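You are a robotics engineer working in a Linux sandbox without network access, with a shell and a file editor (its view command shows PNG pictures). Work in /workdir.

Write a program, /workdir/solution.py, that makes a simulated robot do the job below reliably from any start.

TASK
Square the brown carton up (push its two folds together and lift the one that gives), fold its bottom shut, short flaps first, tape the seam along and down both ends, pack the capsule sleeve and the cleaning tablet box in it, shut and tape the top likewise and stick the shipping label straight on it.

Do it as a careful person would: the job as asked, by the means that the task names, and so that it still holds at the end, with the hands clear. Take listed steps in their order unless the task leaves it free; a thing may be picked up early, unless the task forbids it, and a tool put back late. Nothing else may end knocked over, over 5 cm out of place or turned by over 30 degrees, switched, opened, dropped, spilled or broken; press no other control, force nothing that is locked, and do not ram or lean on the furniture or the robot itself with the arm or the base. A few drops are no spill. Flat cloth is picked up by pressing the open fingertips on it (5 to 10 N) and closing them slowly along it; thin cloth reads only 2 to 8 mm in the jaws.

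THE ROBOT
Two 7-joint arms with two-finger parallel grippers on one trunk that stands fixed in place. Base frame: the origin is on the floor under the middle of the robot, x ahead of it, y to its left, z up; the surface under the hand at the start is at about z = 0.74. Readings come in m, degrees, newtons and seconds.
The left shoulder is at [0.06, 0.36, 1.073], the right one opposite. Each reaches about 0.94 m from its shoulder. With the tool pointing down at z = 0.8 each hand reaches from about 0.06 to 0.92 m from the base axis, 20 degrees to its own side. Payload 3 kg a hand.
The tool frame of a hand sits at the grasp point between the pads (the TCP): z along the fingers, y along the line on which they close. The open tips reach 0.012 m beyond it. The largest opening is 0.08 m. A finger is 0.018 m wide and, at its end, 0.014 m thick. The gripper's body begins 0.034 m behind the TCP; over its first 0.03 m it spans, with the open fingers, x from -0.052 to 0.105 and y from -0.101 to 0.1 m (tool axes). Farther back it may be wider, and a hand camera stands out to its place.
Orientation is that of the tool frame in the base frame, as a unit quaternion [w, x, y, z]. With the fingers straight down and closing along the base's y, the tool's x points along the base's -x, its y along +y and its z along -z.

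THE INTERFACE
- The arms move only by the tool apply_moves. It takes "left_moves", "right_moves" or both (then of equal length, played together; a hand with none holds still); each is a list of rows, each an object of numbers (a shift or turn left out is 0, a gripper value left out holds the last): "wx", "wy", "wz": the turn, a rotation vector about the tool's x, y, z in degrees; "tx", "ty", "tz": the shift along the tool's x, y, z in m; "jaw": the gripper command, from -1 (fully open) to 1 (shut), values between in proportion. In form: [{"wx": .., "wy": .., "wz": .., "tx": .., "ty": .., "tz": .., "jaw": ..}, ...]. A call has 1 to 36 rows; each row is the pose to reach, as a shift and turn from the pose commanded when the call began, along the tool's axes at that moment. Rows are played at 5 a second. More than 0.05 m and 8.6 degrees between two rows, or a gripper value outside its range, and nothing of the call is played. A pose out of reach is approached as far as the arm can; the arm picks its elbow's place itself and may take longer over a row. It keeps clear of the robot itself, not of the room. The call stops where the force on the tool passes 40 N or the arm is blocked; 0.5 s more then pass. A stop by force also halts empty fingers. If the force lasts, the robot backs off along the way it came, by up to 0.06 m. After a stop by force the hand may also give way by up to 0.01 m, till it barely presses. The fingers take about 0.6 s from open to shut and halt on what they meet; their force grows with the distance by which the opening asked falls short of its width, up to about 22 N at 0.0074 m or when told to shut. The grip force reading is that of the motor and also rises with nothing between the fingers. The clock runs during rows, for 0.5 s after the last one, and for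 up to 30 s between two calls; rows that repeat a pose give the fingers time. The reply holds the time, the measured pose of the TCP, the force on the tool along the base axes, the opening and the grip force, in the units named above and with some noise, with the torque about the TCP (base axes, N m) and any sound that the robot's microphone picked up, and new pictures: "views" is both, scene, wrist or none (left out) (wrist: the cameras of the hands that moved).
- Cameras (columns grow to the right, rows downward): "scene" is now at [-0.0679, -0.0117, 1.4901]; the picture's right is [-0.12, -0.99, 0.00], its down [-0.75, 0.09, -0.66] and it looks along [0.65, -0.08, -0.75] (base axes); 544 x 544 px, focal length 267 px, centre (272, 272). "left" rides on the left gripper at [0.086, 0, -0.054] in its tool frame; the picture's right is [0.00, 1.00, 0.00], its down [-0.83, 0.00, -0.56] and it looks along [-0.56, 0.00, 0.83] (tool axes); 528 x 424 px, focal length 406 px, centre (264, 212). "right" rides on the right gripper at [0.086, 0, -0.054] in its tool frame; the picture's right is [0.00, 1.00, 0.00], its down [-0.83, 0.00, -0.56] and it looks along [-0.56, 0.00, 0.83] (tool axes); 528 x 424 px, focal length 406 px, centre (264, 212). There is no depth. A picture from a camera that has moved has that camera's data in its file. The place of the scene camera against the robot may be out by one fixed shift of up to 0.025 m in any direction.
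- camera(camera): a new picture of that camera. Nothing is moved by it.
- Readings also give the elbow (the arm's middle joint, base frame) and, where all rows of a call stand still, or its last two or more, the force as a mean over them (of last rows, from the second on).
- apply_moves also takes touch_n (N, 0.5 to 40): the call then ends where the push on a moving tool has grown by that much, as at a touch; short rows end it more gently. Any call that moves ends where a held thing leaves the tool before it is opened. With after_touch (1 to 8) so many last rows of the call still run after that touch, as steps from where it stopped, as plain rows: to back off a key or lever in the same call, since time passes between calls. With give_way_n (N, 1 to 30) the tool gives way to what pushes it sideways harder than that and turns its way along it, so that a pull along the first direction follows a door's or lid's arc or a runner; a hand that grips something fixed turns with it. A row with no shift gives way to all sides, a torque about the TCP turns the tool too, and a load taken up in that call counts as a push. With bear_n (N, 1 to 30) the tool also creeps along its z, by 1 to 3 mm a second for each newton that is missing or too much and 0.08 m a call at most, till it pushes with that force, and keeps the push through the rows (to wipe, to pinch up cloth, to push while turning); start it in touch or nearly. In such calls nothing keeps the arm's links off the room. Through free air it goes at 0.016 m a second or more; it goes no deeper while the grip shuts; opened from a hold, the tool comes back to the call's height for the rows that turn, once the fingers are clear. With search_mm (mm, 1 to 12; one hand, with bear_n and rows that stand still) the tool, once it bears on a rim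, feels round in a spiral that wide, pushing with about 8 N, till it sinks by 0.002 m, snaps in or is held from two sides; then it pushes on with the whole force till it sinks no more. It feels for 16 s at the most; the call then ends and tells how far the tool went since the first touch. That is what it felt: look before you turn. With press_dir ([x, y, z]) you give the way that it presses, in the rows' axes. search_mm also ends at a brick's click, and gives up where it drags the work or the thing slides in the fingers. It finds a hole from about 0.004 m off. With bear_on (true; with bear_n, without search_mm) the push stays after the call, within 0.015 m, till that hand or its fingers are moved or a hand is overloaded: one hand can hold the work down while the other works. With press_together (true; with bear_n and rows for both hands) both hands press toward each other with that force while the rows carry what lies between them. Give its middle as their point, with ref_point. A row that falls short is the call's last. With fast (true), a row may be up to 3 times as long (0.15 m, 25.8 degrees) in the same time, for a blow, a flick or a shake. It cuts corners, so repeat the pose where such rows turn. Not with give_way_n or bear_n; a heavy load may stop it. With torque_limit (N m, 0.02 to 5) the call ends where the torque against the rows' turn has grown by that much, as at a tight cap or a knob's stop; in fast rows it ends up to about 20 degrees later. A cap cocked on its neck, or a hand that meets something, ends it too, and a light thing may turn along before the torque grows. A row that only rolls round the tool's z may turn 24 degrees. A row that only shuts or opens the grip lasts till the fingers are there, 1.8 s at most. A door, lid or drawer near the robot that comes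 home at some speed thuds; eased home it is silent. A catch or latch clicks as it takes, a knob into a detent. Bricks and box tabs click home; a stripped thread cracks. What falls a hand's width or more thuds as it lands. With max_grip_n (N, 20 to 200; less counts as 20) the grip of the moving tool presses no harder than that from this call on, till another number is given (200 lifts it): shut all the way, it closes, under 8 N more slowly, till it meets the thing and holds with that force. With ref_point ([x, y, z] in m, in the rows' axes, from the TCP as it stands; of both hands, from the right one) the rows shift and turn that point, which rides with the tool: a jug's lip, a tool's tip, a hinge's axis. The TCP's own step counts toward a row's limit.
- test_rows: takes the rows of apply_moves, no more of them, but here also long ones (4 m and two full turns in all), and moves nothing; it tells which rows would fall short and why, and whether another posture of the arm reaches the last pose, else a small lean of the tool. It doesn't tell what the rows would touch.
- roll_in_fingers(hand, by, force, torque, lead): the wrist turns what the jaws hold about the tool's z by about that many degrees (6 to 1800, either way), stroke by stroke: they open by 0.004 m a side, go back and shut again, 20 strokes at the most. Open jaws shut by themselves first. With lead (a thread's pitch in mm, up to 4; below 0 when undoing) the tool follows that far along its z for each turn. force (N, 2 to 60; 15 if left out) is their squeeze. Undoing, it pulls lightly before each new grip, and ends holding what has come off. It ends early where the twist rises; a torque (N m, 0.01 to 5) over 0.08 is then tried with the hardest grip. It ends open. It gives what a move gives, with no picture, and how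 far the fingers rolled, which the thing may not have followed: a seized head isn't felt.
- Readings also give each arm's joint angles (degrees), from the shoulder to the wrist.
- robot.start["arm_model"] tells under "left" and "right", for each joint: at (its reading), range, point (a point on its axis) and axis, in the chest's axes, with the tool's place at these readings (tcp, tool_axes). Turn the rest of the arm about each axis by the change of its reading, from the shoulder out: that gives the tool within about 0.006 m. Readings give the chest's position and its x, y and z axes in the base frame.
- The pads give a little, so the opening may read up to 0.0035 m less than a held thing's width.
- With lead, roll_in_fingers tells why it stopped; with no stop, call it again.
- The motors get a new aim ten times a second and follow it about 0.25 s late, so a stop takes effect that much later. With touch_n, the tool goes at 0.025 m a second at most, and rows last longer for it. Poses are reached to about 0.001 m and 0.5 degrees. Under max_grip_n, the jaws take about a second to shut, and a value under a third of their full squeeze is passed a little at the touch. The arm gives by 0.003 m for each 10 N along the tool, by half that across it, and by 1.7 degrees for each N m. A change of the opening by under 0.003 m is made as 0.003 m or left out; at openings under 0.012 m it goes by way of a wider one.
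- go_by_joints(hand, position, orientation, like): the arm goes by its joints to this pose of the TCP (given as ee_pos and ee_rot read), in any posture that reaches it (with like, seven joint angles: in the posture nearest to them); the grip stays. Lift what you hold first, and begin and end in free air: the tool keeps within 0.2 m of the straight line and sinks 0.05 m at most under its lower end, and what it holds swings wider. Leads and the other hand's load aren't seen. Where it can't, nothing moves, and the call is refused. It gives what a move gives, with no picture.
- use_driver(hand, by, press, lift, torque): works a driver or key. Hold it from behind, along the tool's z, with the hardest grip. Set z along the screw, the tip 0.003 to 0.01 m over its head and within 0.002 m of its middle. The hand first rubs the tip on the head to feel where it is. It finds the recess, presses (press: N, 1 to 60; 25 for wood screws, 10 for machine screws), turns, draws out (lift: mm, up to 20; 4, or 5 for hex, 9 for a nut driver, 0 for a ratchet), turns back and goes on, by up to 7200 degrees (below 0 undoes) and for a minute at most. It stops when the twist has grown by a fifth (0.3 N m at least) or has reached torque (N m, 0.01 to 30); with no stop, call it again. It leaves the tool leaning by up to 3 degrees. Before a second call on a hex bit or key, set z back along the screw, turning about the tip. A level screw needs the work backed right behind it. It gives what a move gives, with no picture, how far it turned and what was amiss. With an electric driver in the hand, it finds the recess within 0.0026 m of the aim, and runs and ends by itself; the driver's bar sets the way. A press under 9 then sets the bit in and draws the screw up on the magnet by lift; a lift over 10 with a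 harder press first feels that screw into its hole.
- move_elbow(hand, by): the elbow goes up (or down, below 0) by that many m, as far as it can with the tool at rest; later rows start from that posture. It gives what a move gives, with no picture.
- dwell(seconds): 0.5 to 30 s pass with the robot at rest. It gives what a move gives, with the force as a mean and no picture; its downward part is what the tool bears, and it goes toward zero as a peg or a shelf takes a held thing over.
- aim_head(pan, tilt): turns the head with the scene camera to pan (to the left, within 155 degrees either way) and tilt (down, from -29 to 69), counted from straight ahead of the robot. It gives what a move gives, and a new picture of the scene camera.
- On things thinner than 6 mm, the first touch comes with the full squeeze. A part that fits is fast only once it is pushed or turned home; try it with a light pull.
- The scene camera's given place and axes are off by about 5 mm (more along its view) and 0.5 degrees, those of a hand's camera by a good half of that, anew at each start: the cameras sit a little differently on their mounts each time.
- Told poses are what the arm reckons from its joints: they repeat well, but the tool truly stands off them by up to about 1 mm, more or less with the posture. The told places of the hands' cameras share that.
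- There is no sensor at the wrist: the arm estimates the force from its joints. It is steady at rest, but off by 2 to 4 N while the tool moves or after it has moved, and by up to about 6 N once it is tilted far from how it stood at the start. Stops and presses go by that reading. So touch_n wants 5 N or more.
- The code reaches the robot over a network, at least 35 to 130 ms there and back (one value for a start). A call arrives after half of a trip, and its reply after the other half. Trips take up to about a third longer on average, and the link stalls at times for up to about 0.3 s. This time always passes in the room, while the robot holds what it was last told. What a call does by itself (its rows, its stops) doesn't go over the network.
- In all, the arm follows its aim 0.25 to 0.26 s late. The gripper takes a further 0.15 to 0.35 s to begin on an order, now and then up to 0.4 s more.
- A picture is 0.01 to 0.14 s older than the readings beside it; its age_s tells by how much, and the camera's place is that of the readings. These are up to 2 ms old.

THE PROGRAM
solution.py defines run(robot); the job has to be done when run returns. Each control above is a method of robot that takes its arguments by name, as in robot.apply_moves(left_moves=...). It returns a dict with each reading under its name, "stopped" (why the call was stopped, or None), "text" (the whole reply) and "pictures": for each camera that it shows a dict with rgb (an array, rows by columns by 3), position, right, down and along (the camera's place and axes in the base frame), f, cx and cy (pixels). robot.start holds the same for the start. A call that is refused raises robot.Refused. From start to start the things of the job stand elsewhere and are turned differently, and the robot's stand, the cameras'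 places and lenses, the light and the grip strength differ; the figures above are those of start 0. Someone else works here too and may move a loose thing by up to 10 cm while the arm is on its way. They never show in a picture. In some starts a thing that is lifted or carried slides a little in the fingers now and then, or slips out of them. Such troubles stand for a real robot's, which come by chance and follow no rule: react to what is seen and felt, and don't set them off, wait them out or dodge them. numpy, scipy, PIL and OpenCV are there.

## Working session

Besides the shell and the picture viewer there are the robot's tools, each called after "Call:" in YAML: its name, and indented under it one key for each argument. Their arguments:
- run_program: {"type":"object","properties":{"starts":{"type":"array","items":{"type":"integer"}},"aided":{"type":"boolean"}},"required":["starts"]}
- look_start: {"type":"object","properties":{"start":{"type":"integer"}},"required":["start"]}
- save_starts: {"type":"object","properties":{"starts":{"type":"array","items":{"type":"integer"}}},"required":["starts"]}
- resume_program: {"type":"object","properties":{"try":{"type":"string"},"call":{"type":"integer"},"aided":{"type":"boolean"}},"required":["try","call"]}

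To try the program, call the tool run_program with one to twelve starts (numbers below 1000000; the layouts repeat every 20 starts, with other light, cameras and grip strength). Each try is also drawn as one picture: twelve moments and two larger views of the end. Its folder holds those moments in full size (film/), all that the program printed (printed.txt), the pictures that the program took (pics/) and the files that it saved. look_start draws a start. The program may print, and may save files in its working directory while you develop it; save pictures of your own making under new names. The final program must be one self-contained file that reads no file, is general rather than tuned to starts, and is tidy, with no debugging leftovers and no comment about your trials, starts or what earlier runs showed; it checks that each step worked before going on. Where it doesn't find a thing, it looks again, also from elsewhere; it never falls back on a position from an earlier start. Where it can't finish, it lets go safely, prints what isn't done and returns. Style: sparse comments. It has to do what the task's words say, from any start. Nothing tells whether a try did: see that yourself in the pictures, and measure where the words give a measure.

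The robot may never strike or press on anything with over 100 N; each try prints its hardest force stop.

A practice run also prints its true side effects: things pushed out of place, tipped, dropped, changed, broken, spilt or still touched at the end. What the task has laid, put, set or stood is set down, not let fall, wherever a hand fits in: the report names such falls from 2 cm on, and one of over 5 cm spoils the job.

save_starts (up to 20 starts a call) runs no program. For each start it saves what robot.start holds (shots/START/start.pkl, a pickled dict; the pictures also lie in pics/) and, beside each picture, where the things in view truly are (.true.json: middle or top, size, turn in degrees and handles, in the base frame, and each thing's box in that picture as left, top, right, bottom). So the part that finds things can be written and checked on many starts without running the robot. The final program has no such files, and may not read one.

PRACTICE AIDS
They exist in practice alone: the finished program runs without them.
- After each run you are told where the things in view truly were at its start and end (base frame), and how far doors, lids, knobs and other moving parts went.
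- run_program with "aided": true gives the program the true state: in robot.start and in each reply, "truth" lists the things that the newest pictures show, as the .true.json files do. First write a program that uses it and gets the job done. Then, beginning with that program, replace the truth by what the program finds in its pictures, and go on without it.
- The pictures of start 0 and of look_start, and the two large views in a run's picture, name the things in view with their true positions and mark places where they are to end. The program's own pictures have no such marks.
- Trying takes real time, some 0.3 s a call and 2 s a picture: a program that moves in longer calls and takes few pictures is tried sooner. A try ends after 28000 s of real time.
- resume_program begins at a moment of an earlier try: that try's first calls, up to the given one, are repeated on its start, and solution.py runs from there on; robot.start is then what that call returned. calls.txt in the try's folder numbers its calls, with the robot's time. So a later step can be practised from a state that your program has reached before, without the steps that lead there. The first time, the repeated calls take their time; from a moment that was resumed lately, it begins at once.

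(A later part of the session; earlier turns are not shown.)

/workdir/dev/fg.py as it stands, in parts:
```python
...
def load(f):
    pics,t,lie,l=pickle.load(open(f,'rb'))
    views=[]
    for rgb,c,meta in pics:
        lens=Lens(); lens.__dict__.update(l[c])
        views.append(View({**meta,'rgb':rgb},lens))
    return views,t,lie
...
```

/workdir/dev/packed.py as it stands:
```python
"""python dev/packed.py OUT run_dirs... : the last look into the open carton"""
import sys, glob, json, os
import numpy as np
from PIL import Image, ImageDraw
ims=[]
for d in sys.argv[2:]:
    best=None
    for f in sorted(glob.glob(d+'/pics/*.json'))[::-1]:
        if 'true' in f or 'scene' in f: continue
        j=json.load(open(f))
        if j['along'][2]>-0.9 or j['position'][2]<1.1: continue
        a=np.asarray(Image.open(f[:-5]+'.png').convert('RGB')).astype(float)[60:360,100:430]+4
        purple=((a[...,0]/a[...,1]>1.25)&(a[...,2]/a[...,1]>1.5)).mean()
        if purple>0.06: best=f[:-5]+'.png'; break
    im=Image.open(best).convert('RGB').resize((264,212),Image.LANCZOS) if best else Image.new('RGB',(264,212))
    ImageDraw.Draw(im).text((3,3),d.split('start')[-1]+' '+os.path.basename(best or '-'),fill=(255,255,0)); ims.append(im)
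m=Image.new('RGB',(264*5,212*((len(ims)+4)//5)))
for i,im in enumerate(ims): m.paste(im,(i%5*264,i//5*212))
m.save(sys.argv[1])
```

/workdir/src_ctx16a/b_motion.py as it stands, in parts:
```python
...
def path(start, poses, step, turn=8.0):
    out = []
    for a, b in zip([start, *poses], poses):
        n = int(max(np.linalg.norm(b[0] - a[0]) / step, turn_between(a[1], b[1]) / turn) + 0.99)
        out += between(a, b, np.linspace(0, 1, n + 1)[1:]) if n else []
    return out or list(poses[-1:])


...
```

View /tmp/p.png

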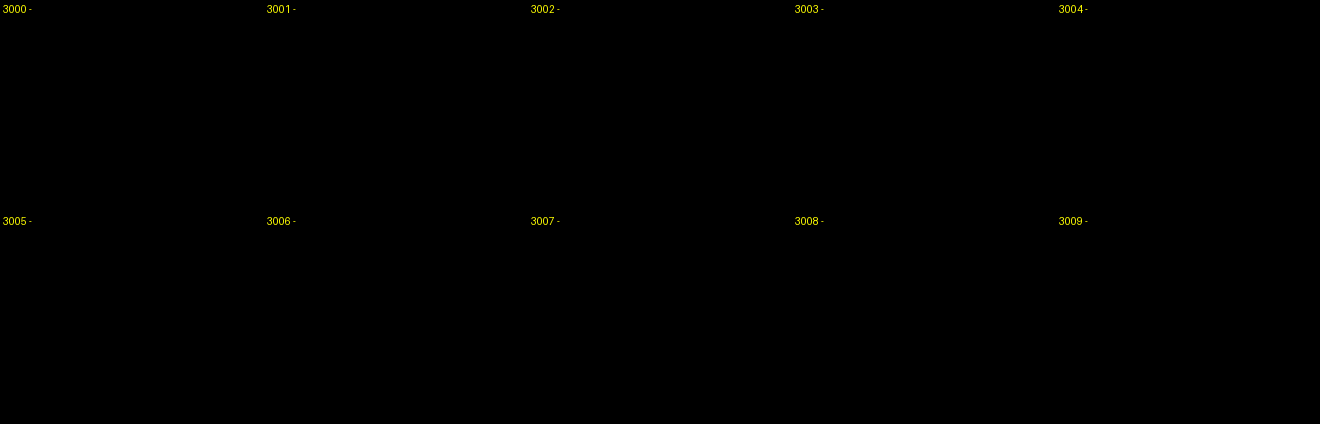

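```bash
cd /workdir && python - <<'E'
import glob,json,os
import numpy as np
from PIL import Image
for f in sorted(glob.glob('runs/137_start3001/pics/*.json'))[-22:]:
    j=json.load(open(f))
    a=np.asarray(Image.open(f[:-5]+'.png').convert('RGB')).astype(float)[60:360,100:430]+4
    print(os.path.basename(f), np.round(j['position'],2), np.round(j['along'],2), round(((a[...,0]/a[...,1]>1.2)&(a[...,2]/a[...,1]>1.3)).mean(),3))
E
```

```text
252_left.json [ 0.28 -0.01  1.2 ] [ 0.34 -0.14 -0.93] 0.0
258_left.json [ 0.26 -0.07  0.95] [ 0.9   0.   -0.44] 0.0
271_left.json [ 0.28 -0.02  1.2 ] [ 0.34 -0.14 -0.93] 0.0
273_left.json [0.59 0.4  1.05] [ 0.34 -0.14 -0.93] 0.082
276_left.json [0.7  0.35 0.93] [ 0.05 -0.09 -0.99] 0.171
285_left.json [ 0.28 -0.02  1.2 ] [ 0.34 -0.14 -0.93] 0.036
287_left.json [0.56 0.28 1.04] [ 0.34 -0.14 -0.93] 0.0
290_left.json [0.65 0.25 0.93] [ 0.05 -0.09 -0.99] 0.0
299_left.json [ 0.28 -0.01  1.2 ] [ 0.34 -0.14 -0.93] 0.037
303_left.json [0.31 0.14 0.93] [ 0.58 -0.46 -0.68] 0.0
315_left.json [ 0.29 -0.01  1.16] [ 0.34 -0.14 -0.93] 0.023
320_left.json [ 0.16 -0.07  0.95] [ 0.56  0.01 -0.83] 0.0
335_left.json [ 0.28 -0.01  1.18] [ 0.34 -0.14 -0.93] 0.012
340_right.json [ 0.43 -0.37  1.05] [ 0.34  0.13 -0.93] 0.0
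345_left.json [ 0.34 -0.05  1.  ] [ 0.64 -0.61 -0.47] 0.0
352_right.json [ 0.44 -0.37  0.84] [ 0.78  0.04 -0.62] 0.0
394_left.json [ 0.29 -0.01  1.13] [ 0.34 -0.14 -0.93] 0.0
399_left.json [0.41 0.2  0.93] [ 0.03 -0.81 -0.58] 0.0
400_right.json [ 0.43 -0.33  0.93] [-0.03  0.81 -0.58] 0.0
403_left.json [0.38 0.35 1.07] [ 0.34 -0.14 -0.93] 0.0
410_right.json [0.36 0.37 0.97] [ 0.5  -0.21 -0.84] 0.0
437_left.json [ 0.35 -0.02  1.11] [ 0.34 -0.14 -0.93] 0.0
```

```bash
cd /workdir && sed -i "s/j\['position'\]\[2\]<1.1:/j['position'][2]<1.19:/; s/>1.25)&(a\[...,2\]\/a\[...,1\]>1.5))/>1.1)\&(a[...,2]\/a[...,1]>1.2))/; s/purple>0.06/purple>0.015/; s/convert('RGB').resize((264,212)/convert('RGB').crop((100,70,430,335)).resize((264,212)/" dev/packed.py && python dev/packed.py /tmp/p.png runs/137_start300?
```

```text
(no output)
```

View /tmp/p.png

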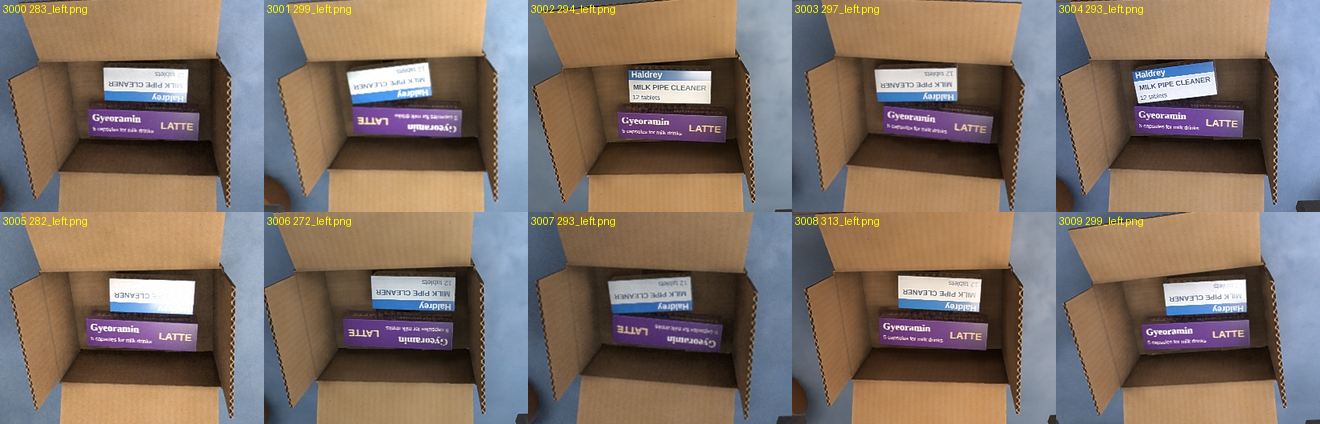

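Call:
run_program:
  starts: [3010,3011,3012,3013,3014,3015,3016,3017,3018,3019]

```text
start 3010: the program ran to its end; ended at 939 s after 351 calls; force stops 1, the hardest at 42 N; side effects: capsule sleeve was let fall 2 cm into its place; cleaning tablet box was let fall 3 cm into its place; picture: runs/138_start3010/film.png
truly, at the start (base frame, m): capsule sleeve middle [0.54, 0.107, 0.76], turned -180.0 degrees; brown carton inside top [0.4, -0.05, 0.813], turned -90.0 degrees; cleaning tablet box middle [0.628, -0.133, 0.757], turned -94.0 degrees; shipping label middle [0.595, 0.21, 0.815], turned -90.0 degrees; label feeder middle [0.621, 0.21, 0.777], turned -90.0 degrees; long dark post middle [0.615, 0.405, 0.832], turned -90.0 degrees; long dark post middle [0.615, 0.455, 0.832], turned -90.0 degrees; brown carton back top flap middle [0.531, -0.19, 0.751], turned to 0.0 degrees (shut 90.0, open 0.0); brown carton back wall middle [0.445, -0.19, 0.751], turned to 178.0 degrees (shut 90.0, open 0.0); red tape gun middle [0.509, -0.426, 0.769], turned 10.0 degrees; brass thumb nut middle [0.535, 0.41, 0.75], turned -90.0 degrees; brown carton back bottom flap middle [0.359, -0.19, 0.751], turned to 0.0 degrees (shut 90.0, open 0.0); short pale post middle [0.615, 0.505, 0.818], turned -90.0 degrees; brass thumb nut middle [0.535, 0.465, 0.75], turned -90.0 degrees; post rack middle [0.615, 0.48, 0.758], turned -90.0 degrees; brown carton front top flap middle [0.531, -0.05, 0.742], turned to 0.0 degrees (shut 90.0, open 0.0)
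truly, at the end (base frame, m): brown carton middle [0.499, -0.085, 0.792], turned -93.0 degrees; shipping label middle [0.46, -0.078, 0.845], turned -2.0 degrees; long dark post middle [0.615, 0.405, 0.832], turned -90.0 degrees; red tape gun middle [0.512, -0.423, 0.769], turned 12.0 degrees; long dark post middle [0.615, 0.455, 0.832], turned -90.0 degrees; folded orange t-shirt middle [0.522, -0.635, 0.791], turned -90.0 degrees; brass thumb nut middle [0.535, 0.41, 0.75], turned -90.0 degrees; pale shelf middle [0.42, 0.52, 0.745], turned -90.0 degrees; brass thumb nut middle [0.535, 0.465, 0.75], turned -90.0 degrees; folded orange t-shirt middle [0.522, -0.64, 0.771], turned -89.0 degrees; short pale post middle [0.615, 0.505, 0.818], turned -90.0 degrees; folded orange t-shirt middle [0.521, -0.633, 0.75], turned -91.0 degrees; brown carton right top flap middle [0.424, -0.148, 0.839], turned to 90.0 degrees (shut 90.0, open 0.0); brown carton right wall middle [0.422, -0.183, 0.792], turned to 89.6 degrees (shut 90.0, open 0.0); short pale post middle [0.615, 0.555, 0.818], turned -90.0 degrees; label feeder middle [0.621, 0.21, 0.777], turned -90.0 degrees
truly, parts that move: brown carton back top flap turns from 90 (shut) to 0 (open) degrees: 0 at the start, -112 to 90.3 on the way, 90.3 at the end; brown carton back wall turns from 90 (shut) to 0 (open) degrees: 178 at the start, 47.5 to 178 on the way, 90.4 at the end; brown carton back bottom flap turns from 90 (shut) to 0 (open) degrees: 0 at the start, 0 to 90.4 on the way, 90 at the end; brown carton front top flap turns from 90 (shut) to 0 (open) degrees: 0 at the start, -111.2 to 90.3 on the way, 90.3 at the end; brown carton left top flap turns from 90 (shut) to 0 (open) degrees: 0 at the start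, 0 to 133.2 on the way, 90 at the end; brown carton left wall turns from 90 (shut) to 0 (open) degrees: 2 at the start, 2 to 132.5 on the way, 89.6 at the end; brown carton right wall turns from 90 (shut) to 0 (open) degrees: 2 at the start, 2 to 89.7 on the way, 89.6 at the end; brown carton right bottom flap turns from 90 (shut) to 0 (open) degrees: -0 at the start, -0 to 90.3 on the way, 89.7 at the end
The job is done.

start 3011: the program ran to its end; ended at 915 s after 354 calls; force stops 1, the hardest at 40 N; side effects: capsule sleeve was let fall 2 cm into its place; cleaning tablet box was let fall 2 cm into its place; picture: runs/138_start3011/film.png
truly, at the start (base frame, m): capsule sleeve middle [0.482, 0.165, 0.76], turned -106.0 degrees; brown carton inside top [0.4, -0.1, 0.813], turned -90.0 degrees; cleaning tablet box middle [0.633, -0.168, 0.757], turned 64.0 degrees; shipping label middle [0.595, 0.16, 0.815], turned -90.0 degrees; long dark post middle [0.615, 0.355, 0.832], turned -90.0 degrees; label feeder middle [0.621, 0.16, 0.777], turned -90.0 degrees; long dark post middle [0.615, 0.405, 0.832], turned -90.0 degrees; short pale post middle [0.615, 0.455, 0.818], turned -90.0 degrees; leaflet middle [0.819, -0.17, 0.873], turned -90.0 degrees; post rack middle [0.615, 0.43, 0.758], turned -90.0 degrees; brown carton back top flap middle [0.531, -0.24, 0.751], turned to 0.0 degrees (shut 90.0, open 0.0); short pale post middle [0.615, 0.505, 0.818], turned -90.0 degrees; brown carton back wall middle [0.445, -0.24, 0.751], turned to 178.0 degrees (shut 90.0, open 0.0); red tape gun middle [0.509, -0.476, 0.769], turned 10.0 degrees; brown carton left top flap middle [0.527, -0.07, 0.748], turned to 0.0 degrees (shut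 90.0, open 0.0); pale shelf middle [0.42, 0.47, 0.745], turned -90.0 degrees
truly, at the end (base frame, m): brown carton middle [0.494, -0.134, 0.792], turned -92.0 degrees; shipping label middle [0.448, -0.132, 0.845], turned -2.0 degrees; long dark post middle [0.615, 0.355, 0.832], turned -90.0 degrees; long dark post middle [0.615, 0.405, 0.832], turned -90.0 degrees; red tape gun middle [0.513, -0.475, 0.769], turned 11.0 degrees; pale shelf middle [0.42, 0.47, 0.745], turned -90.0 degrees; brown carton right top flap middle [0.419, -0.197, 0.839], turned to 90.0 degrees (shut 90.0, open 0.0); brown carton right wall middle [0.417, -0.233, 0.792], turned to 89.8 degrees (shut 90.0, open 0.0); short pale post middle [0.615, 0.455, 0.818], turned -90.0 degrees; short pale post middle [0.615, 0.505, 0.818], turned -90.0 degrees; folded orange t-shirt middle [0.521, -0.685, 0.791], turned -90.0 degrees; post rack middle [0.615, 0.43, 0.758], turned -90.0 degrees; folded orange t-shirt middle [0.522, -0.69, 0.771], turned -89.0 degrees; brown carton back top flap middle [0.386, -0.13, 0.843], turned to 90.3 degrees (shut 90.0, open 0.0); small carafe middle [0.445, 0.615, 0.774], turned -90.0 degrees; brown carton front top flap middle [0.458, -0.133, 0.843], turned to 90.3 degrees (shut 90.0, open 0.0)
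truly, parts that move: brown carton back top flap turns from 90 (shut) to 0 (open) degrees: 0 at the start, -112 to 90.3 on the way, 90.3 at the end; brown carton back wall turns from 90 (shut) to 0 (open) degrees: 178 at the start, 47.2 to 178 on the way, 90.2 at the end; brown carton left top flap turns from 90 (shut) to 0 (open) degrees: 0 at the start, 0 to 135.7 on the way, 90 at the end; brown carton back bottom flap turns from 90 (shut) to 0 (open) degrees: 0 at the start, 0 to 90.4 on the way, 90 at the end; brown carton front bottom flap turns from 90 (shut) to 0 (open) degrees: 0 at the start, 0 to 90.4 on the way, 90 at the end; brown carton front top flap turns from 90 (shut) to 0 (open) degrees: 0 at the start, -111.9 to 90.3 on the way, 90.3 at the end; brown carton left wall turns from 90 (shut) to 0 (open) degrees: 2 at the start, 2 to 132.8 on the way, 89.8 at the end; brown carton left bottom flap turns from 90 (shut) to 0 (open) degrees: 0 at the start, 0 to 151.4 on the way, 89.7 at the end
The job is done.

start 3012: the program ran to its end; ended at 919 s after 347 calls; force stops 0; side effects: capsule sleeve was let fall 2 cm into its place; cleaning tablet box was let fall 2 cm into its place; picture: runs/138_start3012/film.png
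truly, at the start (base frame, m): brown carton middle [0.491, 0.02, 0.742], turned -80.0 degrees; capsule sleeve middle [0.693, -0.049, 0.76], turned -76.0 degrees; brown carton inside top [0.447, 0.013, 0.813], turned -80.0 degrees; cleaning tablet box middle [0.695, -0.269, 0.757], turned 94.0 degrees; shipping label middle [0.661, 0.229, 0.815], turned -123.0 degrees; label feeder middle [0.683, 0.214, 0.777], turned -123.0 degrees; brown carton left top flap middle [0.567, 0.064, 0.748], turned to 0.0 degrees (shut 90.0, open 0.0); brown carton left wall middle [0.485, 0.05, 0.748], turned to 2.0 degrees (shut 90.0, open 0.0); brown carton right wall middle [0.52, -0.147, 0.744], turned to 2.0 degrees (shut 90.0, open 0.0); red tape gun middle [0.616, -0.435, 0.769], turned -1.0 degrees; brown carton back wall middle [0.515, -0.118, 0.751], turned to 178.0 degrees (shut 90.0, open 0.0); brown carton front top flap middle [0.576, 0.035, 0.742], turned to 0.0 degrees (shut 90.0, open 0.0); brown carton right top flap middle [0.601, -0.133, 0.744], turned to -0.0 degrees (shut 90.0, open 0.0); brown carton back bottom flap middle [0.43, -0.132, 0.751], turned to 0.0 degrees (shut 90.0, open 0.0); long dark post middle [0.665, 0.405, 0.832], turned -90.0 degrees; brown carton back top flap middle [0.6, -0.103, 0.751], turned to 0.0 degrees (shut 90.0, open 0.0)
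truly, at the end (base frame, m): brown carton middle [0.497, -0.09, 0.792], turned -89.0 degrees; shipping label middle [0.455, -0.096, 0.845], turned -178.0 degrees; pale shelf middle [0.47, 0.52, 0.745], turned -90.0 degrees; long dark post middle [0.665, 0.405, 0.832], turned -90.0 degrees; folded orange t-shirt middle [0.572, -0.635, 0.791], turned -90.0 degrees; brass thumb nut middle [0.585, 0.41, 0.75], turned -90.0 degrees; long dark post middle [0.665, 0.455, 0.832], turned -90.0 degrees; brown carton right top flap middle [0.426, -0.158, 0.839], turned to 90.0 degrees (shut 90.0, open 0.0); brown carton right wall middle [0.427, -0.194, 0.792], turned to 89.8 degrees (shut 90.0, open 0.0); brass thumb nut middle [0.585, 0.465, 0.75], turned -90.0 degrees; folded orange t-shirt middle [0.572, -0.64, 0.771], turned -89.0 degrees; red tape gun middle [0.618, -0.435, 0.769], turned -1.0 degrees; folded orange t-shirt middle [0.571, -0.633, 0.75], turned -91.0 degrees; short pale post middle [0.665, 0.505, 0.818], turned -90.0 degrees; short pale post middle [0.665, 0.555, 0.818], turned -90.0 degrees; brown carton back top flap middle [0.389, -0.093, 0.843], turned to 90.3 degrees (shut 90.0, open 0.0)
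truly, parts that move: brown carton left top flap turns from 90 (shut) to 0 (open) degrees: 0 at the start, 0 to 135 on the way, 90 at the end; brown carton left wall turns from 90 (shut) to 0 (open) degrees: 2 at the start, 2 to 132.3 on the way, 89.8 at the end; brown carton right wall turns from 90 (shut) to 0 (open) degrees: 2 at the start, 2 to 89.9 on the way, 89.8 at the end; brown carton back wall turns from 90 (shut) to 0 (open) degrees: 178 at the start, 47.8 to 178 on the way, 90.2 at the end; brown carton front top flap turns from 90 (shut) to 0 (open) degrees: 0 at the start, -111 to 90.3 on the way, 90.3 at the end; brown carton right top flap turns from 90 (shut) to 0 (open) degrees: -0 at the start, -0.7 to 90 on the way, 90 at the end; brown carton back bottom flap turns from 90 (shut) to 0 (open) degrees: 0 at the start, 0 to 90.4 on the way, 90 at the end; brown carton back top flap turns from 90 (shut) to 0 (open) degrees: 0 at the start, -111.3 to 90.3 on the way, 90.3 at the end
The job is done.

start 3013: the program ran to its end; ended at 952 s after 360 calls; force stops 1, the hardest at 40 N; side effects: capsule sleeve was let fall 2 cm into its place; picture: runs/138_start3013/film.png
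truly, at the start (base frame, m): capsule sleeve middle [0.613, -0.055, 0.76], turned -119.0 degrees; brown carton inside top [0.347, -0.037, 0.813], turned -100.0 degrees; cleaning tablet box middle [0.622, -0.233, 0.757], turned -96.0 degrees; shipping label middle [0.516, 0.185, 0.815], turned -80.0 degrees; long dark post middle [0.565, 0.355, 0.832], turned -90.0 degrees; long dark post middle [0.565, 0.405, 0.832], turned -90.0 degrees; label feeder middle [0.542, 0.19, 0.777], turned -80.0 degrees; short pale post middle [0.565, 0.455, 0.818], turned -90.0 degrees; post rack middle [0.565, 0.43, 0.758], turned -90.0 degrees; brass thumb nut middle [0.485, 0.36, 0.75], turned -90.0 degrees; short pale post middle [0.565, 0.505, 0.818], turned -90.0 degrees; brass thumb nut middle [0.485, 0.415, 0.75], turned -90.0 degrees; brown carton back top flap middle [0.451, -0.198, 0.751], turned to 0.0 degrees (shut 90.0, open 0.0); red tape gun middle [0.429, -0.45, 0.769], turned 16.0 degrees; brown carton back wall middle [0.366, -0.182, 0.751], turned to 178.0 degrees (shut 90.0, open 0.0); brown carton front top flap middle [0.476, -0.06, 0.742], turned to 0.0 degrees (shut 90.0, open 0.0)
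truly, at the end (base frame, m): brown carton middle [0.532, -0.117, 0.792], turned -89.0 degrees; shipping label middle [0.488, -0.116, 0.845], turned 2.0 degrees; long dark post middle [0.565, 0.355, 0.832], turned -90.0 degrees; long dark post middle [0.565, 0.405, 0.832], turned -90.0 degrees; red tape gun middle [0.43, -0.447, 0.769], turned 17.0 degrees; short pale post middle [0.565, 0.455, 0.818], turned -90.0 degrees; brass thumb nut middle [0.485, 0.36, 0.75], turned -90.0 degrees; brass thumb nut middle [0.485, 0.415, 0.75], turned -90.0 degrees; pale shelf middle [0.37, 0.47, 0.745], turned -90.0 degrees; short pale post middle [0.565, 0.505, 0.818], turned -90.0 degrees; folded orange t-shirt middle [0.471, -0.685, 0.791], turned -90.0 degrees; brown carton right top flap middle [0.462, -0.184, 0.839], turned to 90.0 degrees (shut 90.0, open 0.0); post rack middle [0.565, 0.43, 0.758], turned -90.0 degrees; label feeder middle [0.542, 0.19, 0.777], turned -80.0 degrees; brown carton right wall middle [0.462, -0.22, 0.792], turned to 89.8 degrees (shut 90.0, open 0.0); folded orange t-shirt middle [0.472, -0.69, 0.771], turned -89.0 degrees
truly, parts that move: brown carton back top flap turns from 90 (shut) to 0 (open) degrees: 0 at the start, -111.6 to 90.4 on the way, 90.3 at the end; brown carton back wall turns from 90 (shut) to 0 (open) degrees: 178 at the start, 47.6 to 178 on the way, 90.2 at the end; brown carton front top flap turns from 90 (shut) to 0 (open) degrees: 0 at the start, -111 to 90.3 on the way, 90.3 at the end; brown carton back bottom flap turns from 90 (shut) to 0 (open) degrees: 0 at the start, 0 to 90.4 on the way, 90 at the end; brown carton right wall turns from 90 (shut) to 0 (open) degrees: 2 at the start, 2 to 89.9 on the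 way, 89.8 at the end; brown carton left top flap turns from 90 (shut) to 0 (open) degrees: 0 at the start, 0 to 135.7 on the way, 90 at the end; brown carton left wall turns from 90 (shut) to 0 (open) degrees: 2 at the start, 2 to 132.4 on the way, 89.8 at the end; brown carton left bottom flap turns from 90 (shut) to 0 (open) degrees: 0 at the start, 0 to 149.2 on the way, 89.7 at the end
The job is done.

start 3014: the program ran to its end; ended at 932 s after 365 calls; force stops 0; side effects: cleaning tablet box was let fall 3 cm into its place; picture: runs/138_start3014/film.png
truly, at the start (base frame, m): capsule sleeve middle [0.65, -0.02, 0.76], turned -87.0 degrees; brown carton inside top [0.4, -0.05, 0.813], turned -90.0 degrees; cleaning tablet box middle [0.61, -0.207, 0.757], turned 77.0 degrees; shipping label middle [0.595, 0.21, 0.815], turned -90.0 degrees; label feeder middle [0.621, 0.21, 0.777], turned -90.0 degrees; brown carton back top flap middle [0.531, -0.19, 0.751], turned to 0.0 degrees (shut 90.0, open 0.0); red tape gun middle [0.509, -0.426, 0.769], turned 10.0 degrees; leaflet middle [0.819, -0.12, 0.873], turned -90.0 degrees; long dark post middle [0.615, 0.405, 0.832], turned -90.0 degrees; brown carton back wall middle [0.445, -0.19, 0.751], turned to 178.0 degrees (shut 90.0, open 0.0); long dark post middle [0.615, 0.455, 0.832], turned -90.0 degrees; brown carton left top flap middle [0.527, -0.02, 0.748], turned to 0.0 degrees (shut 90.0, open 0.0); brown carton back bottom flap middle [0.359, -0.19, 0.751], turned to 0.0 degrees (shut 90.0, open 0.0); short pale post middle [0.615, 0.505, 0.818], turned -90.0 degrees; brass thumb nut middle [0.535, 0.41, 0.75], turned -90.0 degrees; brown carton left wall middle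 [0.445, -0.02, 0.748], turned to 2.0 degrees (shut 90.0, open 0.0)
truly, at the end (base frame, m): brown carton middle [0.495, -0.07, 0.792], turned -91.0 degrees; shipping label middle [0.452, -0.073, 0.845], turned 0.0 degrees; long dark post middle [0.615, 0.405, 0.832], turned -90.0 degrees; red tape gun middle [0.512, -0.425, 0.769], turned 10.0 degrees; long dark post middle [0.615, 0.455, 0.832], turned -90.0 degrees; folded orange t-shirt middle [0.521, -0.635, 0.791], turned -90.0 degrees; brass thumb nut middle [0.535, 0.41, 0.75], turned -90.0 degrees; pale shelf middle [0.42, 0.52, 0.745], turned -90.0 degrees; brass thumb nut middle [0.535, 0.465, 0.75], turned -90.0 degrees; folded orange t-shirt middle [0.522, -0.64, 0.771], turned -89.0 degrees; short pale post middle [0.615, 0.505, 0.818], turned -90.0 degrees; folded orange t-shirt middle [0.52, -0.633, 0.75], turned -91.0 degrees; short pale post middle [0.615, 0.555, 0.818], turned -90.0 degrees; brown carton right top flap middle [0.422, -0.135, 0.839], turned to 90.0 degrees (shut 90.0, open 0.0); brown carton right wall middle [0.421, -0.17, 0.792], turned to 89.8 degrees (shut 90.0, open 0.0); label feeder middle [0.621, 0.21, 0.777], turned -90.0 degrees
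truly, parts that move: brown carton back top flap turns from 90 (shut) to 0 (open) degrees: 0 at the start, -112 to 90.3 on the way, 90.3 at the end; brown carton back wall turns from 90 (shut) to 0 (open) degrees: 178 at the start, 47.3 to 178 on the way, 90.2 at the end; brown carton left top flap turns from 90 (shut) to 0 (open) degrees: 0 at the start, 0 to 135.6 on the way, 90 at the end; brown carton back bottom flap turns from 90 (shut) to 0 (open) degrees: 0 at the start, 0 to 90.4 on the way, 90 at the end; brown carton left wall turns from 90 (shut) to 0 (open) degrees: 2 at the start, 2 to 132.7 on the way, 89.8 at the end; brown carton right bottom flap turns from 90 (shut) to 0 (open) degrees: -0 at the start, -0 to 92.6 on the way, 89.9 at the end; brown carton right wall turns from 90 (shut) to 0 (open) degrees: 2 at the start, 2 to 89.9 on the way, 89.8 at the end; brown carton front top flap turns from 90 (shut) to 0 (open) degrees: 0 at the start, -111.1 to 90.3 on the way, 90.3 at the end
The job is done.

start 3015: the program ran to its end; ended at 985 s after 383 calls; force stops 1, the hardest at 40 N; side effects: capsule sleeve was let fall 2 cm into its place; cleaning tablet box was let fall 2 cm into its place; picture: runs/138_start3015/film.png
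truly, at the start (base frame, m): capsule sleeve middle [0.592, -0.025, 0.76], turned -98.0 degrees; brown carton inside top [0.351, -0.081, 0.813], turned -100.0 degrees; cleaning tablet box middle [0.608, -0.246, 0.757], turned 132.0 degrees; shipping label middle [0.494, 0.165, 0.815], turned -65.0 degrees; red tape gun middle [0.436, -0.408, 0.769], turned 2.0 degrees; brown carton back top flap middle [0.456, -0.242, 0.751], turned to 0.0 degrees (shut 90.0, open 0.0); brown carton back wall middle [0.37, -0.227, 0.751], turned to 178.0 degrees (shut 90.0, open 0.0); label feeder middle [0.518, 0.176, 0.777], turned -65.0 degrees; brown carton back bottom flap middle [0.285, -0.212, 0.751], turned to 0.0 degrees (shut 90.0, open 0.0); brown carton front top flap middle [0.48, -0.104, 0.742], turned to 0.0 degrees (shut 90.0, open 0.0); brown carton left top flap middle [0.481, -0.073, 0.748], turned to 0.0 degrees (shut 90.0, open 0.0); long dark post middle [0.565, 0.405, 0.832], turned -90.0 degrees; brown carton left wall middle [0.4, -0.059, 0.748], turned to 2.0 degrees (shut 90.0, open 0.0); brown carton front bottom flap middle [0.309, -0.074, 0.742], turned to 0.0 degrees (shut 90.0, open 0.0); long dark post middle [0.565, 0.455, 0.832], turned -90.0 degrees; brown carton left bottom flap middle [0.318, -0.045, 0.748], turned to 0.0 degrees (shut 90.0, open 0.0)
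truly, at the end (base frame, m): brown carton middle [0.492, -0.137, 0.792], turned -89.0 degrees; shipping label middle [0.45, -0.136, 0.845], turned 1.0 degrees; long dark post middle [0.565, 0.405, 0.832], turned -90.0 degrees; long dark post middle [0.565, 0.455, 0.832], turned -90.0 degrees; red tape gun middle [0.44, -0.409, 0.769], turned 4.0 degrees; folded orange t-shirt middle [0.472, -0.635, 0.791], turned -90.0 degrees; brass thumb nut middle [0.485, 0.41, 0.75], turned -90.0 degrees; brown carton right top flap middle [0.421, -0.204, 0.839], turned to 90.0 degrees (shut 90.0, open 0.0); short pale post middle [0.565, 0.505, 0.818], turned -90.0 degrees; brass thumb nut middle [0.485, 0.465, 0.75], turned -90.0 degrees; brown carton right wall middle [0.421, -0.239, 0.792], turned to 89.8 degrees (shut 90.0, open 0.0); folded orange t-shirt middle [0.472, -0.64, 0.771], turned -89.0 degrees; pale shelf middle [0.37, 0.52, 0.745], turned -90.0 degrees; label feeder middle [0.518, 0.176, 0.777], turned -65.0 degrees; folded orange t-shirt middle [0.471, -0.633, 0.75], turned -91.0 degrees; short pale post middle [0.565, 0.555, 0.818], turned -90.0 degrees
truly, parts that move: brown carton back top flap turns from 90 (shut) to 0 (open) degrees: 0 at the start, -111.2 to 90.3 on the way, 90.3 at the end; brown carton back wall turns from 90 (shut) to 0 (open) degrees: 178 at the start, 48 to 178 on the way, 90.2 at the end; brown carton back bottom flap turns from 90 (shut) to 0 (open) degrees: 0 at the start, 0 to 90.4 on the way, 90 at the end; brown carton front top flap turns from 90 (shut) to 0 (open) degrees: 0 at the start, -111.1 to 90.4 on the way, 90.3 at the end; brown carton left top flap turns from 90 (shut) to 0 (open) degrees: 0 at the start,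 0 to 134.9 on the way, 90 at the end; brown carton left wall turns from 90 (shut) to 0 (open) degrees: 2 at the start, 2 to 132 on the way, 89.8 at the end; brown carton front bottom flap turns from 90 (shut) to 0 (open) degrees: 0 at the start, 0 to 90.4 on the way, 90 at the end; brown carton left bottom flap turns from 90 (shut) to 0 (open) degrees: 0 at the start, 0 to 147.1 on the way, 89.7 at the end
Trouble in the step 'pack the capsule sleeve': the arm was stopped: stopped in row 1 (left hand): the force on the tool passed its limit at 40 N (the readings are from after the stop); the commanded pose is now the measured one
The job is done.

start 3016: the program ran to its end; ended at 1585 s after 617 calls; force stops 0; side effects: capsule sleeve was let fall 2 cm into its place; picture: runs/138_start3016/film.png
truly, at the start (base frame, m): brown carton middle [0.503, 0.011, 0.742], turned -110.0 degrees; capsule sleeve middle [0.713, 0.102, 0.76], turned 95.0 degrees; brown carton inside top [0.461, 0.026, 0.813], turned -110.0 degrees; cleaning tablet box middle [0.661, -0.162, 0.757], turned -107.0 degrees; shipping label middle [0.593, 0.273, 0.815], turned -94.0 degrees; label feeder middle [0.619, 0.272, 0.777], turned -94.0 degrees; long dark post middle [0.665, 0.455, 0.832], turned -90.0 degrees; brown carton left wall middle [0.513, 0.039, 0.748], turned to 2.0 degrees (shut 90.0, open 0.0); brown carton back top flap middle [0.536, -0.15, 0.751], turned to 0.0 degrees (shut 90.0, open 0.0); brown carton left bottom flap middle [0.435, 0.067, 0.748], turned to 0.0 degrees (shut 90.0, open 0.0); brown carton left top flap middle [0.59, 0.011, 0.748], turned to 0.0 degrees (shut 90.0, open 0.0); long dark post middle [0.665, 0.505, 0.832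], turned -90.0 degrees; brown carton back wall middle [0.455, -0.121, 0.751], turned to 178.0 degrees (shut 90.0, open 0.0); brown carton front bottom flap middle [0.421, 0.04, 0.742], turned to 0.0 degrees (shut 90.0, open 0.0); brown carton front top flap middle [0.584, -0.019, 0.742], turned to 0.0 degrees (shut 90.0, open 0.0); red tape gun middle [0.551, -0.324, 0.769], turned -9.0 degrees
truly, at the end (base frame, m): brown carton middle [0.493, -0.059, 0.792], turned -98.0 degrees; shipping label middle [0.45, -0.054, 0.845], turned -8.0 degrees; folded orange t-shirt middle [0.572, -0.585, 0.791], turned -90.0 degrees; folded orange t-shirt middle [0.572, -0.59, 0.771], turned -89.0 degrees; long dark post middle [0.665, 0.455, 0.832], turned -90.0 degrees; label feeder middle [0.619, 0.272, 0.777], turned -94.0 degrees; folded orange t-shirt middle [0.571, -0.583, 0.75], turned -91.0 degrees; red tape gun middle [0.575, -0.329, 0.769], turned -9.0 degrees; pale shelf middle [0.47, 0.57, 0.745], turned -90.0 degrees; brown carton right wall middle [0.408, -0.151, 0.792], turned to 89.8 degrees (shut 90.0, open 0.0); brown carton right top flap middle [0.413, -0.116, 0.839], turned to 90.0 degrees (shut 90.0, open 0.0); brown carton left top flap middle [0.431, 0.015, 0.839], turned to 90.0 degrees (shut 90.0, open 0.0); brown carton left wall middle [0.435, 0.051, 0.792], turned to 89.8 degrees (shut 90.0, open 0.0); short pale post middle [0.665, 0.555, 0.818], turned -90.0 degrees
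truly, parts that move: brown carton left wall turns from 90 (shut) to 0 (open) degrees: 2 at the start, 2 to 132.1 on the way, 89.8 at the end; brown carton back top flap turns from 90 (shut) to 0 (open) degrees: 0 at the start, -111.6 to 90.3 on the way, 90.3 at the end; brown carton left bottom flap turns from 90 (shut) to 0 (open) degrees: 0 at the start, 0 to 150.9 on the way, 89.7 at the end; brown carton left top flap turns from 90 (shut) to 0 (open) degrees: 0 at the start, -0.8 to 135.6 on the way, 90 at the end; brown carton back wall turns from 90 (shut) to 0 (open) degrees: 178 at the start, 47.9 to 178 on the way, 90.2 at the end; brown carton front bottom flap turns from 90 (shut) to 0 (open) degrees: 0 at the start, 0 to 90.4 on the way, 90 at the end; brown carton front top flap turns from 90 (shut) to 0 (open) degrees: 0 at the start, -111.6 to 90.4 on the way, 90.3 at the end; brown carton back bottom flap turns from 90 (shut) to 0 (open) degrees: 0 at the start, 0 to 90.4 on the way, 90 at the end
Trouble in the step 'tape the bottom': the arm was stopped: stopped in row 14 (right hand): the held thing left the tool; the commanded pose is now the measured one
Trouble in the step 'tape the top': the arm was stopped: stopped in row 8 (right hand): the held thing left the tool; the commanded pose is now the measured one
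Trouble in the step 'tape the top': the arm was stopped: stopped in row 5 (right hand): the held thing left the tool; the commanded pose is now the measured one
Trouble in the step 'tape the top': the right hand met something
Trouble in the step 'tape the top': the arm was stopped: stopped in row 25 (right hand): the held thing left the tool; the commanded pose is now the measured one
The job is done.

start 3017: the program ran to its end; ended at 935 s after 369 calls; force stops 0; side effects: capsule sleeve was let fall 2 cm into its place; picture: runs/138_start3017/film.png
truly, at the start (base frame, m): capsule sleeve middle [0.513, 0.145, 0.76], turned -5.0 degrees; brown carton inside top [0.38, -0.058, 0.813], turned -89.0 degrees; cleaning tablet box middle [0.627, -0.128, 0.757], turned -57.0 degrees; shipping label middle [0.696, 0.254, 0.815], turned -62.0 degrees; red tape gun middle [0.583, -0.387, 0.769], turned -3.0 degrees; brown carton back top flap middle [0.514, -0.195, 0.751], turned to 0.0 degrees (shut 90.0, open 0.0); long dark post middle [0.615, 0.455, 0.832], turned -90.0 degrees; leaflet middle [0.807, -0.064, 0.873], turned -95.0 degrees; label feeder middle [0.719, 0.267, 0.777], turned -62.0 degrees; long dark post middle [0.615, 0.505, 0.832], turned -90.0 degrees; brown carton back wall middle [0.428, -0.197, 0.751], turned to 178.0 degrees (shut 90.0, open 0.0); brown carton front top flap middle [0.511, -0.055, 0.742], turned to 0.0 degrees (shut 90.0, open 0.0); brass thumb nut middle [0.535, 0.46, 0.75], turned -90.0 degrees; brown carton left top flap middle [0.506, -0.025, 0.748], turned to 0.0 degrees (shut 90.0, open 0.0); short pale post middle [0.615, 0.555, 0.818], turned -90.0 degrees; brown carton back bottom flap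 middle [0.341, -0.199, 0.751], turned to 0.0 degrees (shut 90.0, open 0.0)
truly, at the end (base frame, m): brown carton middle [0.507, -0.095, 0.792], turned -89.0 degrees; shipping label middle [0.462, -0.098, 0.845], turned -178.0 degrees; folded orange t-shirt middle [0.522, -0.585, 0.791], turned -90.0 degrees; long dark post middle [0.615, 0.455, 0.832], turned -90.0 degrees; folded orange t-shirt middle [0.522, -0.59, 0.771], turned -89.0 degrees; long dark post middle [0.615, 0.505, 0.832], turned -90.0 degrees; brass thumb nut middle [0.535, 0.46, 0.75], turned -90.0 degrees; folded orange t-shirt middle [0.521, -0.583, 0.75], turned -91.0 degrees; brown carton right top flap middle [0.436, -0.163, 0.839], turned to 90.0 degrees (shut 90.0, open 0.0); brown carton right wall middle [0.437, -0.199, 0.792], turned to 89.8 degrees (shut 90.0, open 0.0); red tape gun middle [0.586, -0.386, 0.769], turned -4.0 degrees; brass thumb nut middle [0.535, 0.515, 0.75], turned -90.0 degrees; pale shelf middle [0.42, 0.57, 0.745], turned -90.0 degrees; short pale post middle [0.615, 0.555, 0.818], turned -90.0 degrees; post rack middle [0.615, 0.53, 0.758], turned -90.0 degrees; short pale post middle [0.615, 0.605, 0.818], turned -90.0 degrees
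truly, parts that move: brown carton back top flap turns from 90 (shut) to 0 (open) degrees: 0 at the start, -111.5 to 90.3 on the way, 90.3 at the end; brown carton back wall turns from 90 (shut) to 0 (open) degrees: 178 at the start, 47.3 to 178 on the way, 90.2 at the end; brown carton front top flap turns from 90 (shut) to 0 (open) degrees: 0 at the start, -111.9 to 90.3 on the way, 90.3 at the end; brown carton left top flap turns from 90 (shut) to 0 (open) degrees: 0 at the start, 0 to 135.9 on the way, 90 at the end; brown carton back bottom flap turns from 90 (shut) to 0 (open) degrees: 0 at the start, 0 to 90.4 on the way, 90 at the end; brown carton left bottom flap turns from 90 (shut) to 0 (open) degrees: 0 at the start, 0 to 150.3 on the way, 89.7 at the end; brown carton right wall turns from 90 (shut) to 0 (open) degrees: 2 at the start, 2 to 89.9 on the way, 89.8 at the end; brown carton left wall turns from 90 (shut) to 0 (open) degrees: 2 at the start, 2 to 132.7 on the way, 89.8 at the end
The job is done.

start 3018: the program ran to its end; ended at 948 s after 374 calls; force stops 0; side effects: capsule sleeve was let fall 2 cm into its place; cleaning tablet box was let fall 3 cm into its place; picture: runs/138_start3018/film.png
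truly, at the start (base frame, m): capsule sleeve middle [0.475, 0.128, 0.76], turned 164.0 degrees; brown carton inside top [0.435, -0.134, 0.813], turned -84.0 degrees; cleaning tablet box middle [0.711, -0.261, 0.757], turned 133.0 degrees; shipping label middle [0.664, 0.19, 0.815], turned -90.0 degrees; brown carton back top flap middle [0.581, -0.259, 0.751], turned to 0.0 degrees (shut 90.0, open 0.0); brown carton back wall middle [0.495, -0.268, 0.751], turned to 178.0 degrees (shut 90.0, open 0.0); long dark post middle [0.665, 0.355, 0.832], turned -90.0 degrees; brown carton back bottom flap middle [0.409, -0.277, 0.751], turned to 0.0 degrees (shut 90.0, open 0.0); brown carton front top flap middle [0.566, -0.119, 0.742], turned to 0.0 degrees (shut 90.0, open 0.0); label feeder middle [0.69, 0.19, 0.777], turned -90.0 degrees; red tape gun middle [0.602, -0.477, 0.769], turned -1.0 degrees; brown carton left top flap middle [0.558, -0.09, 0.748], turned to 0.0 degrees (shut 90.0, open 0.0); brown carton left wall middle [0.477, -0.099, 0.748], turned to 2.0 degrees (shut 90.0, open 0.0); long dark post middle [0.665, 0.405, 0.832], turned -90.0 degrees; brown carton front bottom flap middle [0.394, -0.138, 0.742], turned to 0.0 degrees (shut 90.0, open 0.0); brown carton left bottom flap middle [0.395, -0.108, 0.748], turned to 0.0 degrees (shut 90.0, open 0.0)
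truly, at the end (base frame, m): brown carton middle [0.538, -0.126, 0.792], turned -89.0 degrees; shipping label middle [0.495, -0.128, 0.845], turned 2.0 degrees; pale shelf middle [0.47, 0.47, 0.745], turned -90.0 degrees; brown carton right top flap middle [0.467, -0.194, 0.839], turned to 90.0 degrees (shut 90.0, open 0.0); long dark post middle [0.665, 0.355, 0.832], turned -90.0 degrees; brown carton right wall middle [0.468, -0.229, 0.792], turned to 89.8 degrees (shut 90.0, open 0.0); long dark post middle [0.665, 0.405, 0.832], turned -90.0 degrees; brass thumb nut middle [0.585, 0.36, 0.75], turned -90.0 degrees; brass thumb nut middle [0.585, 0.415, 0.75], turned -90.0 degrees; red tape gun middle [0.606, -0.474, 0.769], turned 0.0 degrees; short pale post middle [0.665, 0.455, 0.818], turned -90.0 degrees; folded orange t-shirt middle [0.572, -0.685, 0.791], turned -90.0 degrees; brown carton back top flap middle [0.43, -0.128, 0.843], turned to 90.3 degrees (shut 90.0, open 0.0); small carafe middle [0.495, 0.615, 0.774], turned -90.0 degrees; folded orange t-shirt middle [0.572, -0.69, 0.771], turned -89.0 degrees; brown carton front top flap middle [0.502, -0.127, 0.843], turned to 90.3 degrees (shut 90.0, open 0.0)
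truly, parts that move: brown carton back top flap turns from 90 (shut) to 0 (open) degrees: 0 at the start, -111.7 to 90.3 on the way, 90.3 at the end; brown carton back wall turns from 90 (shut) to 0 (open) degrees: 178 at the start, 47.4 to 178 on the way, 90.2 at the end; brown carton back bottom flap turns from 90 (shut) to 0 (open) degrees: 0 at the start, 0 to 90.3 on the way, 90 at the end; brown carton front top flap turns from 90 (shut) to 0 (open) degrees: 0 at the start, -110.8 to 90.3 on the way, 90.3 at the end; brown carton left top flap turns from 90 (shut) to 0 (open) degrees: 0 at the start, 0 to 135.6 on the way, 90 at the end; brown carton left wall turns from 90 (shut) to 0 (open) degrees: 2 at the start, 2 to 132.6 on the way, 89.8 at the end; brown carton front bottom flap turns from 90 (shut) to 0 (open) degrees: 0 at the start, 0 to 90.4 on the way, 90 at the end; brown carton left bottom flap turns from 90 (shut) to 0 (open) degrees: 0 at the start, 0 to 150.5 on the way, 89.7 at the end
The job is done.

start 3019: the program ran to its end; ended at 967 s after 390 calls; force stops 0; side effects: capsule sleeve was let fall 2 cm into its place; picture: runs/138_start3019/film.png
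truly, at the start (base frame, m): capsule sleeve middle [0.706, 0.147, 0.76], turned -70.0 degrees; brown carton inside top [0.446, 0.037, 0.813], turned -67.0 degrees; cleaning tablet box middle [0.697, -0.166, 0.757], turned 49.0 degrees; shipping label middle [0.539, 0.261, 0.815], turned -57.0 degrees; label feeder middle [0.561, 0.275, 0.777], turned -57.0 degrees; long dark post middle [0.665, 0.505, 0.832], turned -90.0 degrees; brown carton left top flap middle [0.551, 0.115, 0.748], turned to 0.0 degrees (shut 90.0, open 0.0); brown carton back wall middle [0.543, -0.074, 0.751], turned to 178.0 degrees (shut 90.0, open 0.0); brown carton back top flap middle [0.622, -0.04, 0.751], turned to 0.0 degrees (shut 90.0, open 0.0); brown carton front top flap middle [0.566, 0.089, 0.742], turned to 0.0 degrees (shut 90.0, open 0.0); long dark post middle [0.665, 0.555, 0.832], turned -90.0 degrees; brass thumb nut middle [0.585, 0.51, 0.75], turned -90.0 degrees; brown carton left wall middle [0.475, 0.082, 0.748], turned to 2.0 degrees (shut 90.0, open 0.0); brown carton back bottom flap middle [0.463, -0.108, 0.751], turned to 0.0 degrees (shut 90.0, open 0.0); red tape gun middle [0.576, -0.333, 0.769], turned 3.0 degrees; brass thumb nut middle [0.585, 0.565, 0.75], turned -90.0 degrees
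truly, at the end (base frame, m): brown carton middle [0.484, -0.052, 0.792], turned -86.0 degrees; shipping label middle [0.439, -0.05, 0.845], turned 4.0 degrees; folded orange t-shirt middle [0.572, -0.536, 0.791], turned -90.0 degrees; label feeder middle [0.561, 0.275, 0.777], turned -57.0 degrees; folded orange t-shirt middle [0.572, -0.54, 0.771], turned -89.0 degrees; folded orange t-shirt middle [0.571, -0.534, 0.75], turned -91.0 degrees; red tape gun middle [0.579, -0.332, 0.769], turned 4.0 degrees; brass thumb nut middle [0.585, 0.51, 0.75], turned -90.0 degrees; brown carton right top flap middle [0.417, -0.124, 0.839], turned to 90.0 degrees (shut 90.0, open 0.0); brown carton right wall middle [0.419, -0.159, 0.792], turned to 89.8 degrees (shut 90.0, open 0.0); long dark post middle [0.665, 0.555, 0.832], turned -90.0 degrees; brown carton left wall middle [0.405, 0.044, 0.792], turned to 89.8 degrees (shut 90.0, open 0.0); brown carton left top flap middle [0.407, 0.008, 0.839], turned to 90.0 degrees (shut 90.0, open 0.0); pale shelf middle [0.47, 0.62, 0.745], turned -90.0 degrees; brass thumb nut middle [0.585, 0.565, 0.75], turned -90.0 degrees
truly, parts that move: brown carton left top flap turns from 90 (shut) to 0 (open) degrees: 0 at the start, 0 to 134.5 on the way, 90 at the end; brown carton back wall turns from 90 (shut) to 0 (open) degrees: 178 at the start, 47.7 to 178 on the way, 90.2 at the end; brown carton back top flap turns from 90 (shut) to 0 (open) degrees: 0 at the start, -111.3 to 90.3 on the way, 90.3 at the end; brown carton front top flap turns from 90 (shut) to 0 (open) degrees: 0 at the start, -110.8 to 90.3 on the way, 90.3 at the end; brown carton left wall turns from 90 (shut) to 0 (open) degrees: 2 at the start, 2 to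 132.3 on the way, 89.8 at the end; brown carton back bottom flap turns from 90 (shut) to 0 (open) degrees: 0 at the start, 0 to 90.4 on the way, 90 at the end; brown carton left bottom flap turns from 90 (shut) to 0 (open) degrees: 0 at the start, 0 to 147.3 on the way, 89.7 at the end; brown carton front bottom flap turns from 90 (shut) to 0 (open) degrees: 0 at the start, 0 to 90.4 on the way, 90 at the end
The job is done.
```

```bash
cd /workdir && cmp solution.py final_v3.py && echo same && python dev/ends.py /tmp/e1.png runs/138_start301[0-4] && python dev/ends.py /tmp/e2.png runs/138_start301[5-9] && python dev/packed.py /tmp/p.png runs/138_start301? && for s in 3010 3011 3013 3015; do echo $s; grep -i -n "force\|stop" runs/138_start$s/calls.txt | head -5; done; head -5 runs/138_start3010/calls.txt
```

```text
same
3010
3011
3013
3015
1 2.3 s apply_moves
2 4.6 s apply_moves
3 6.6 s apply_moves
4 6.8 s camera
5 6.9 s camera
```

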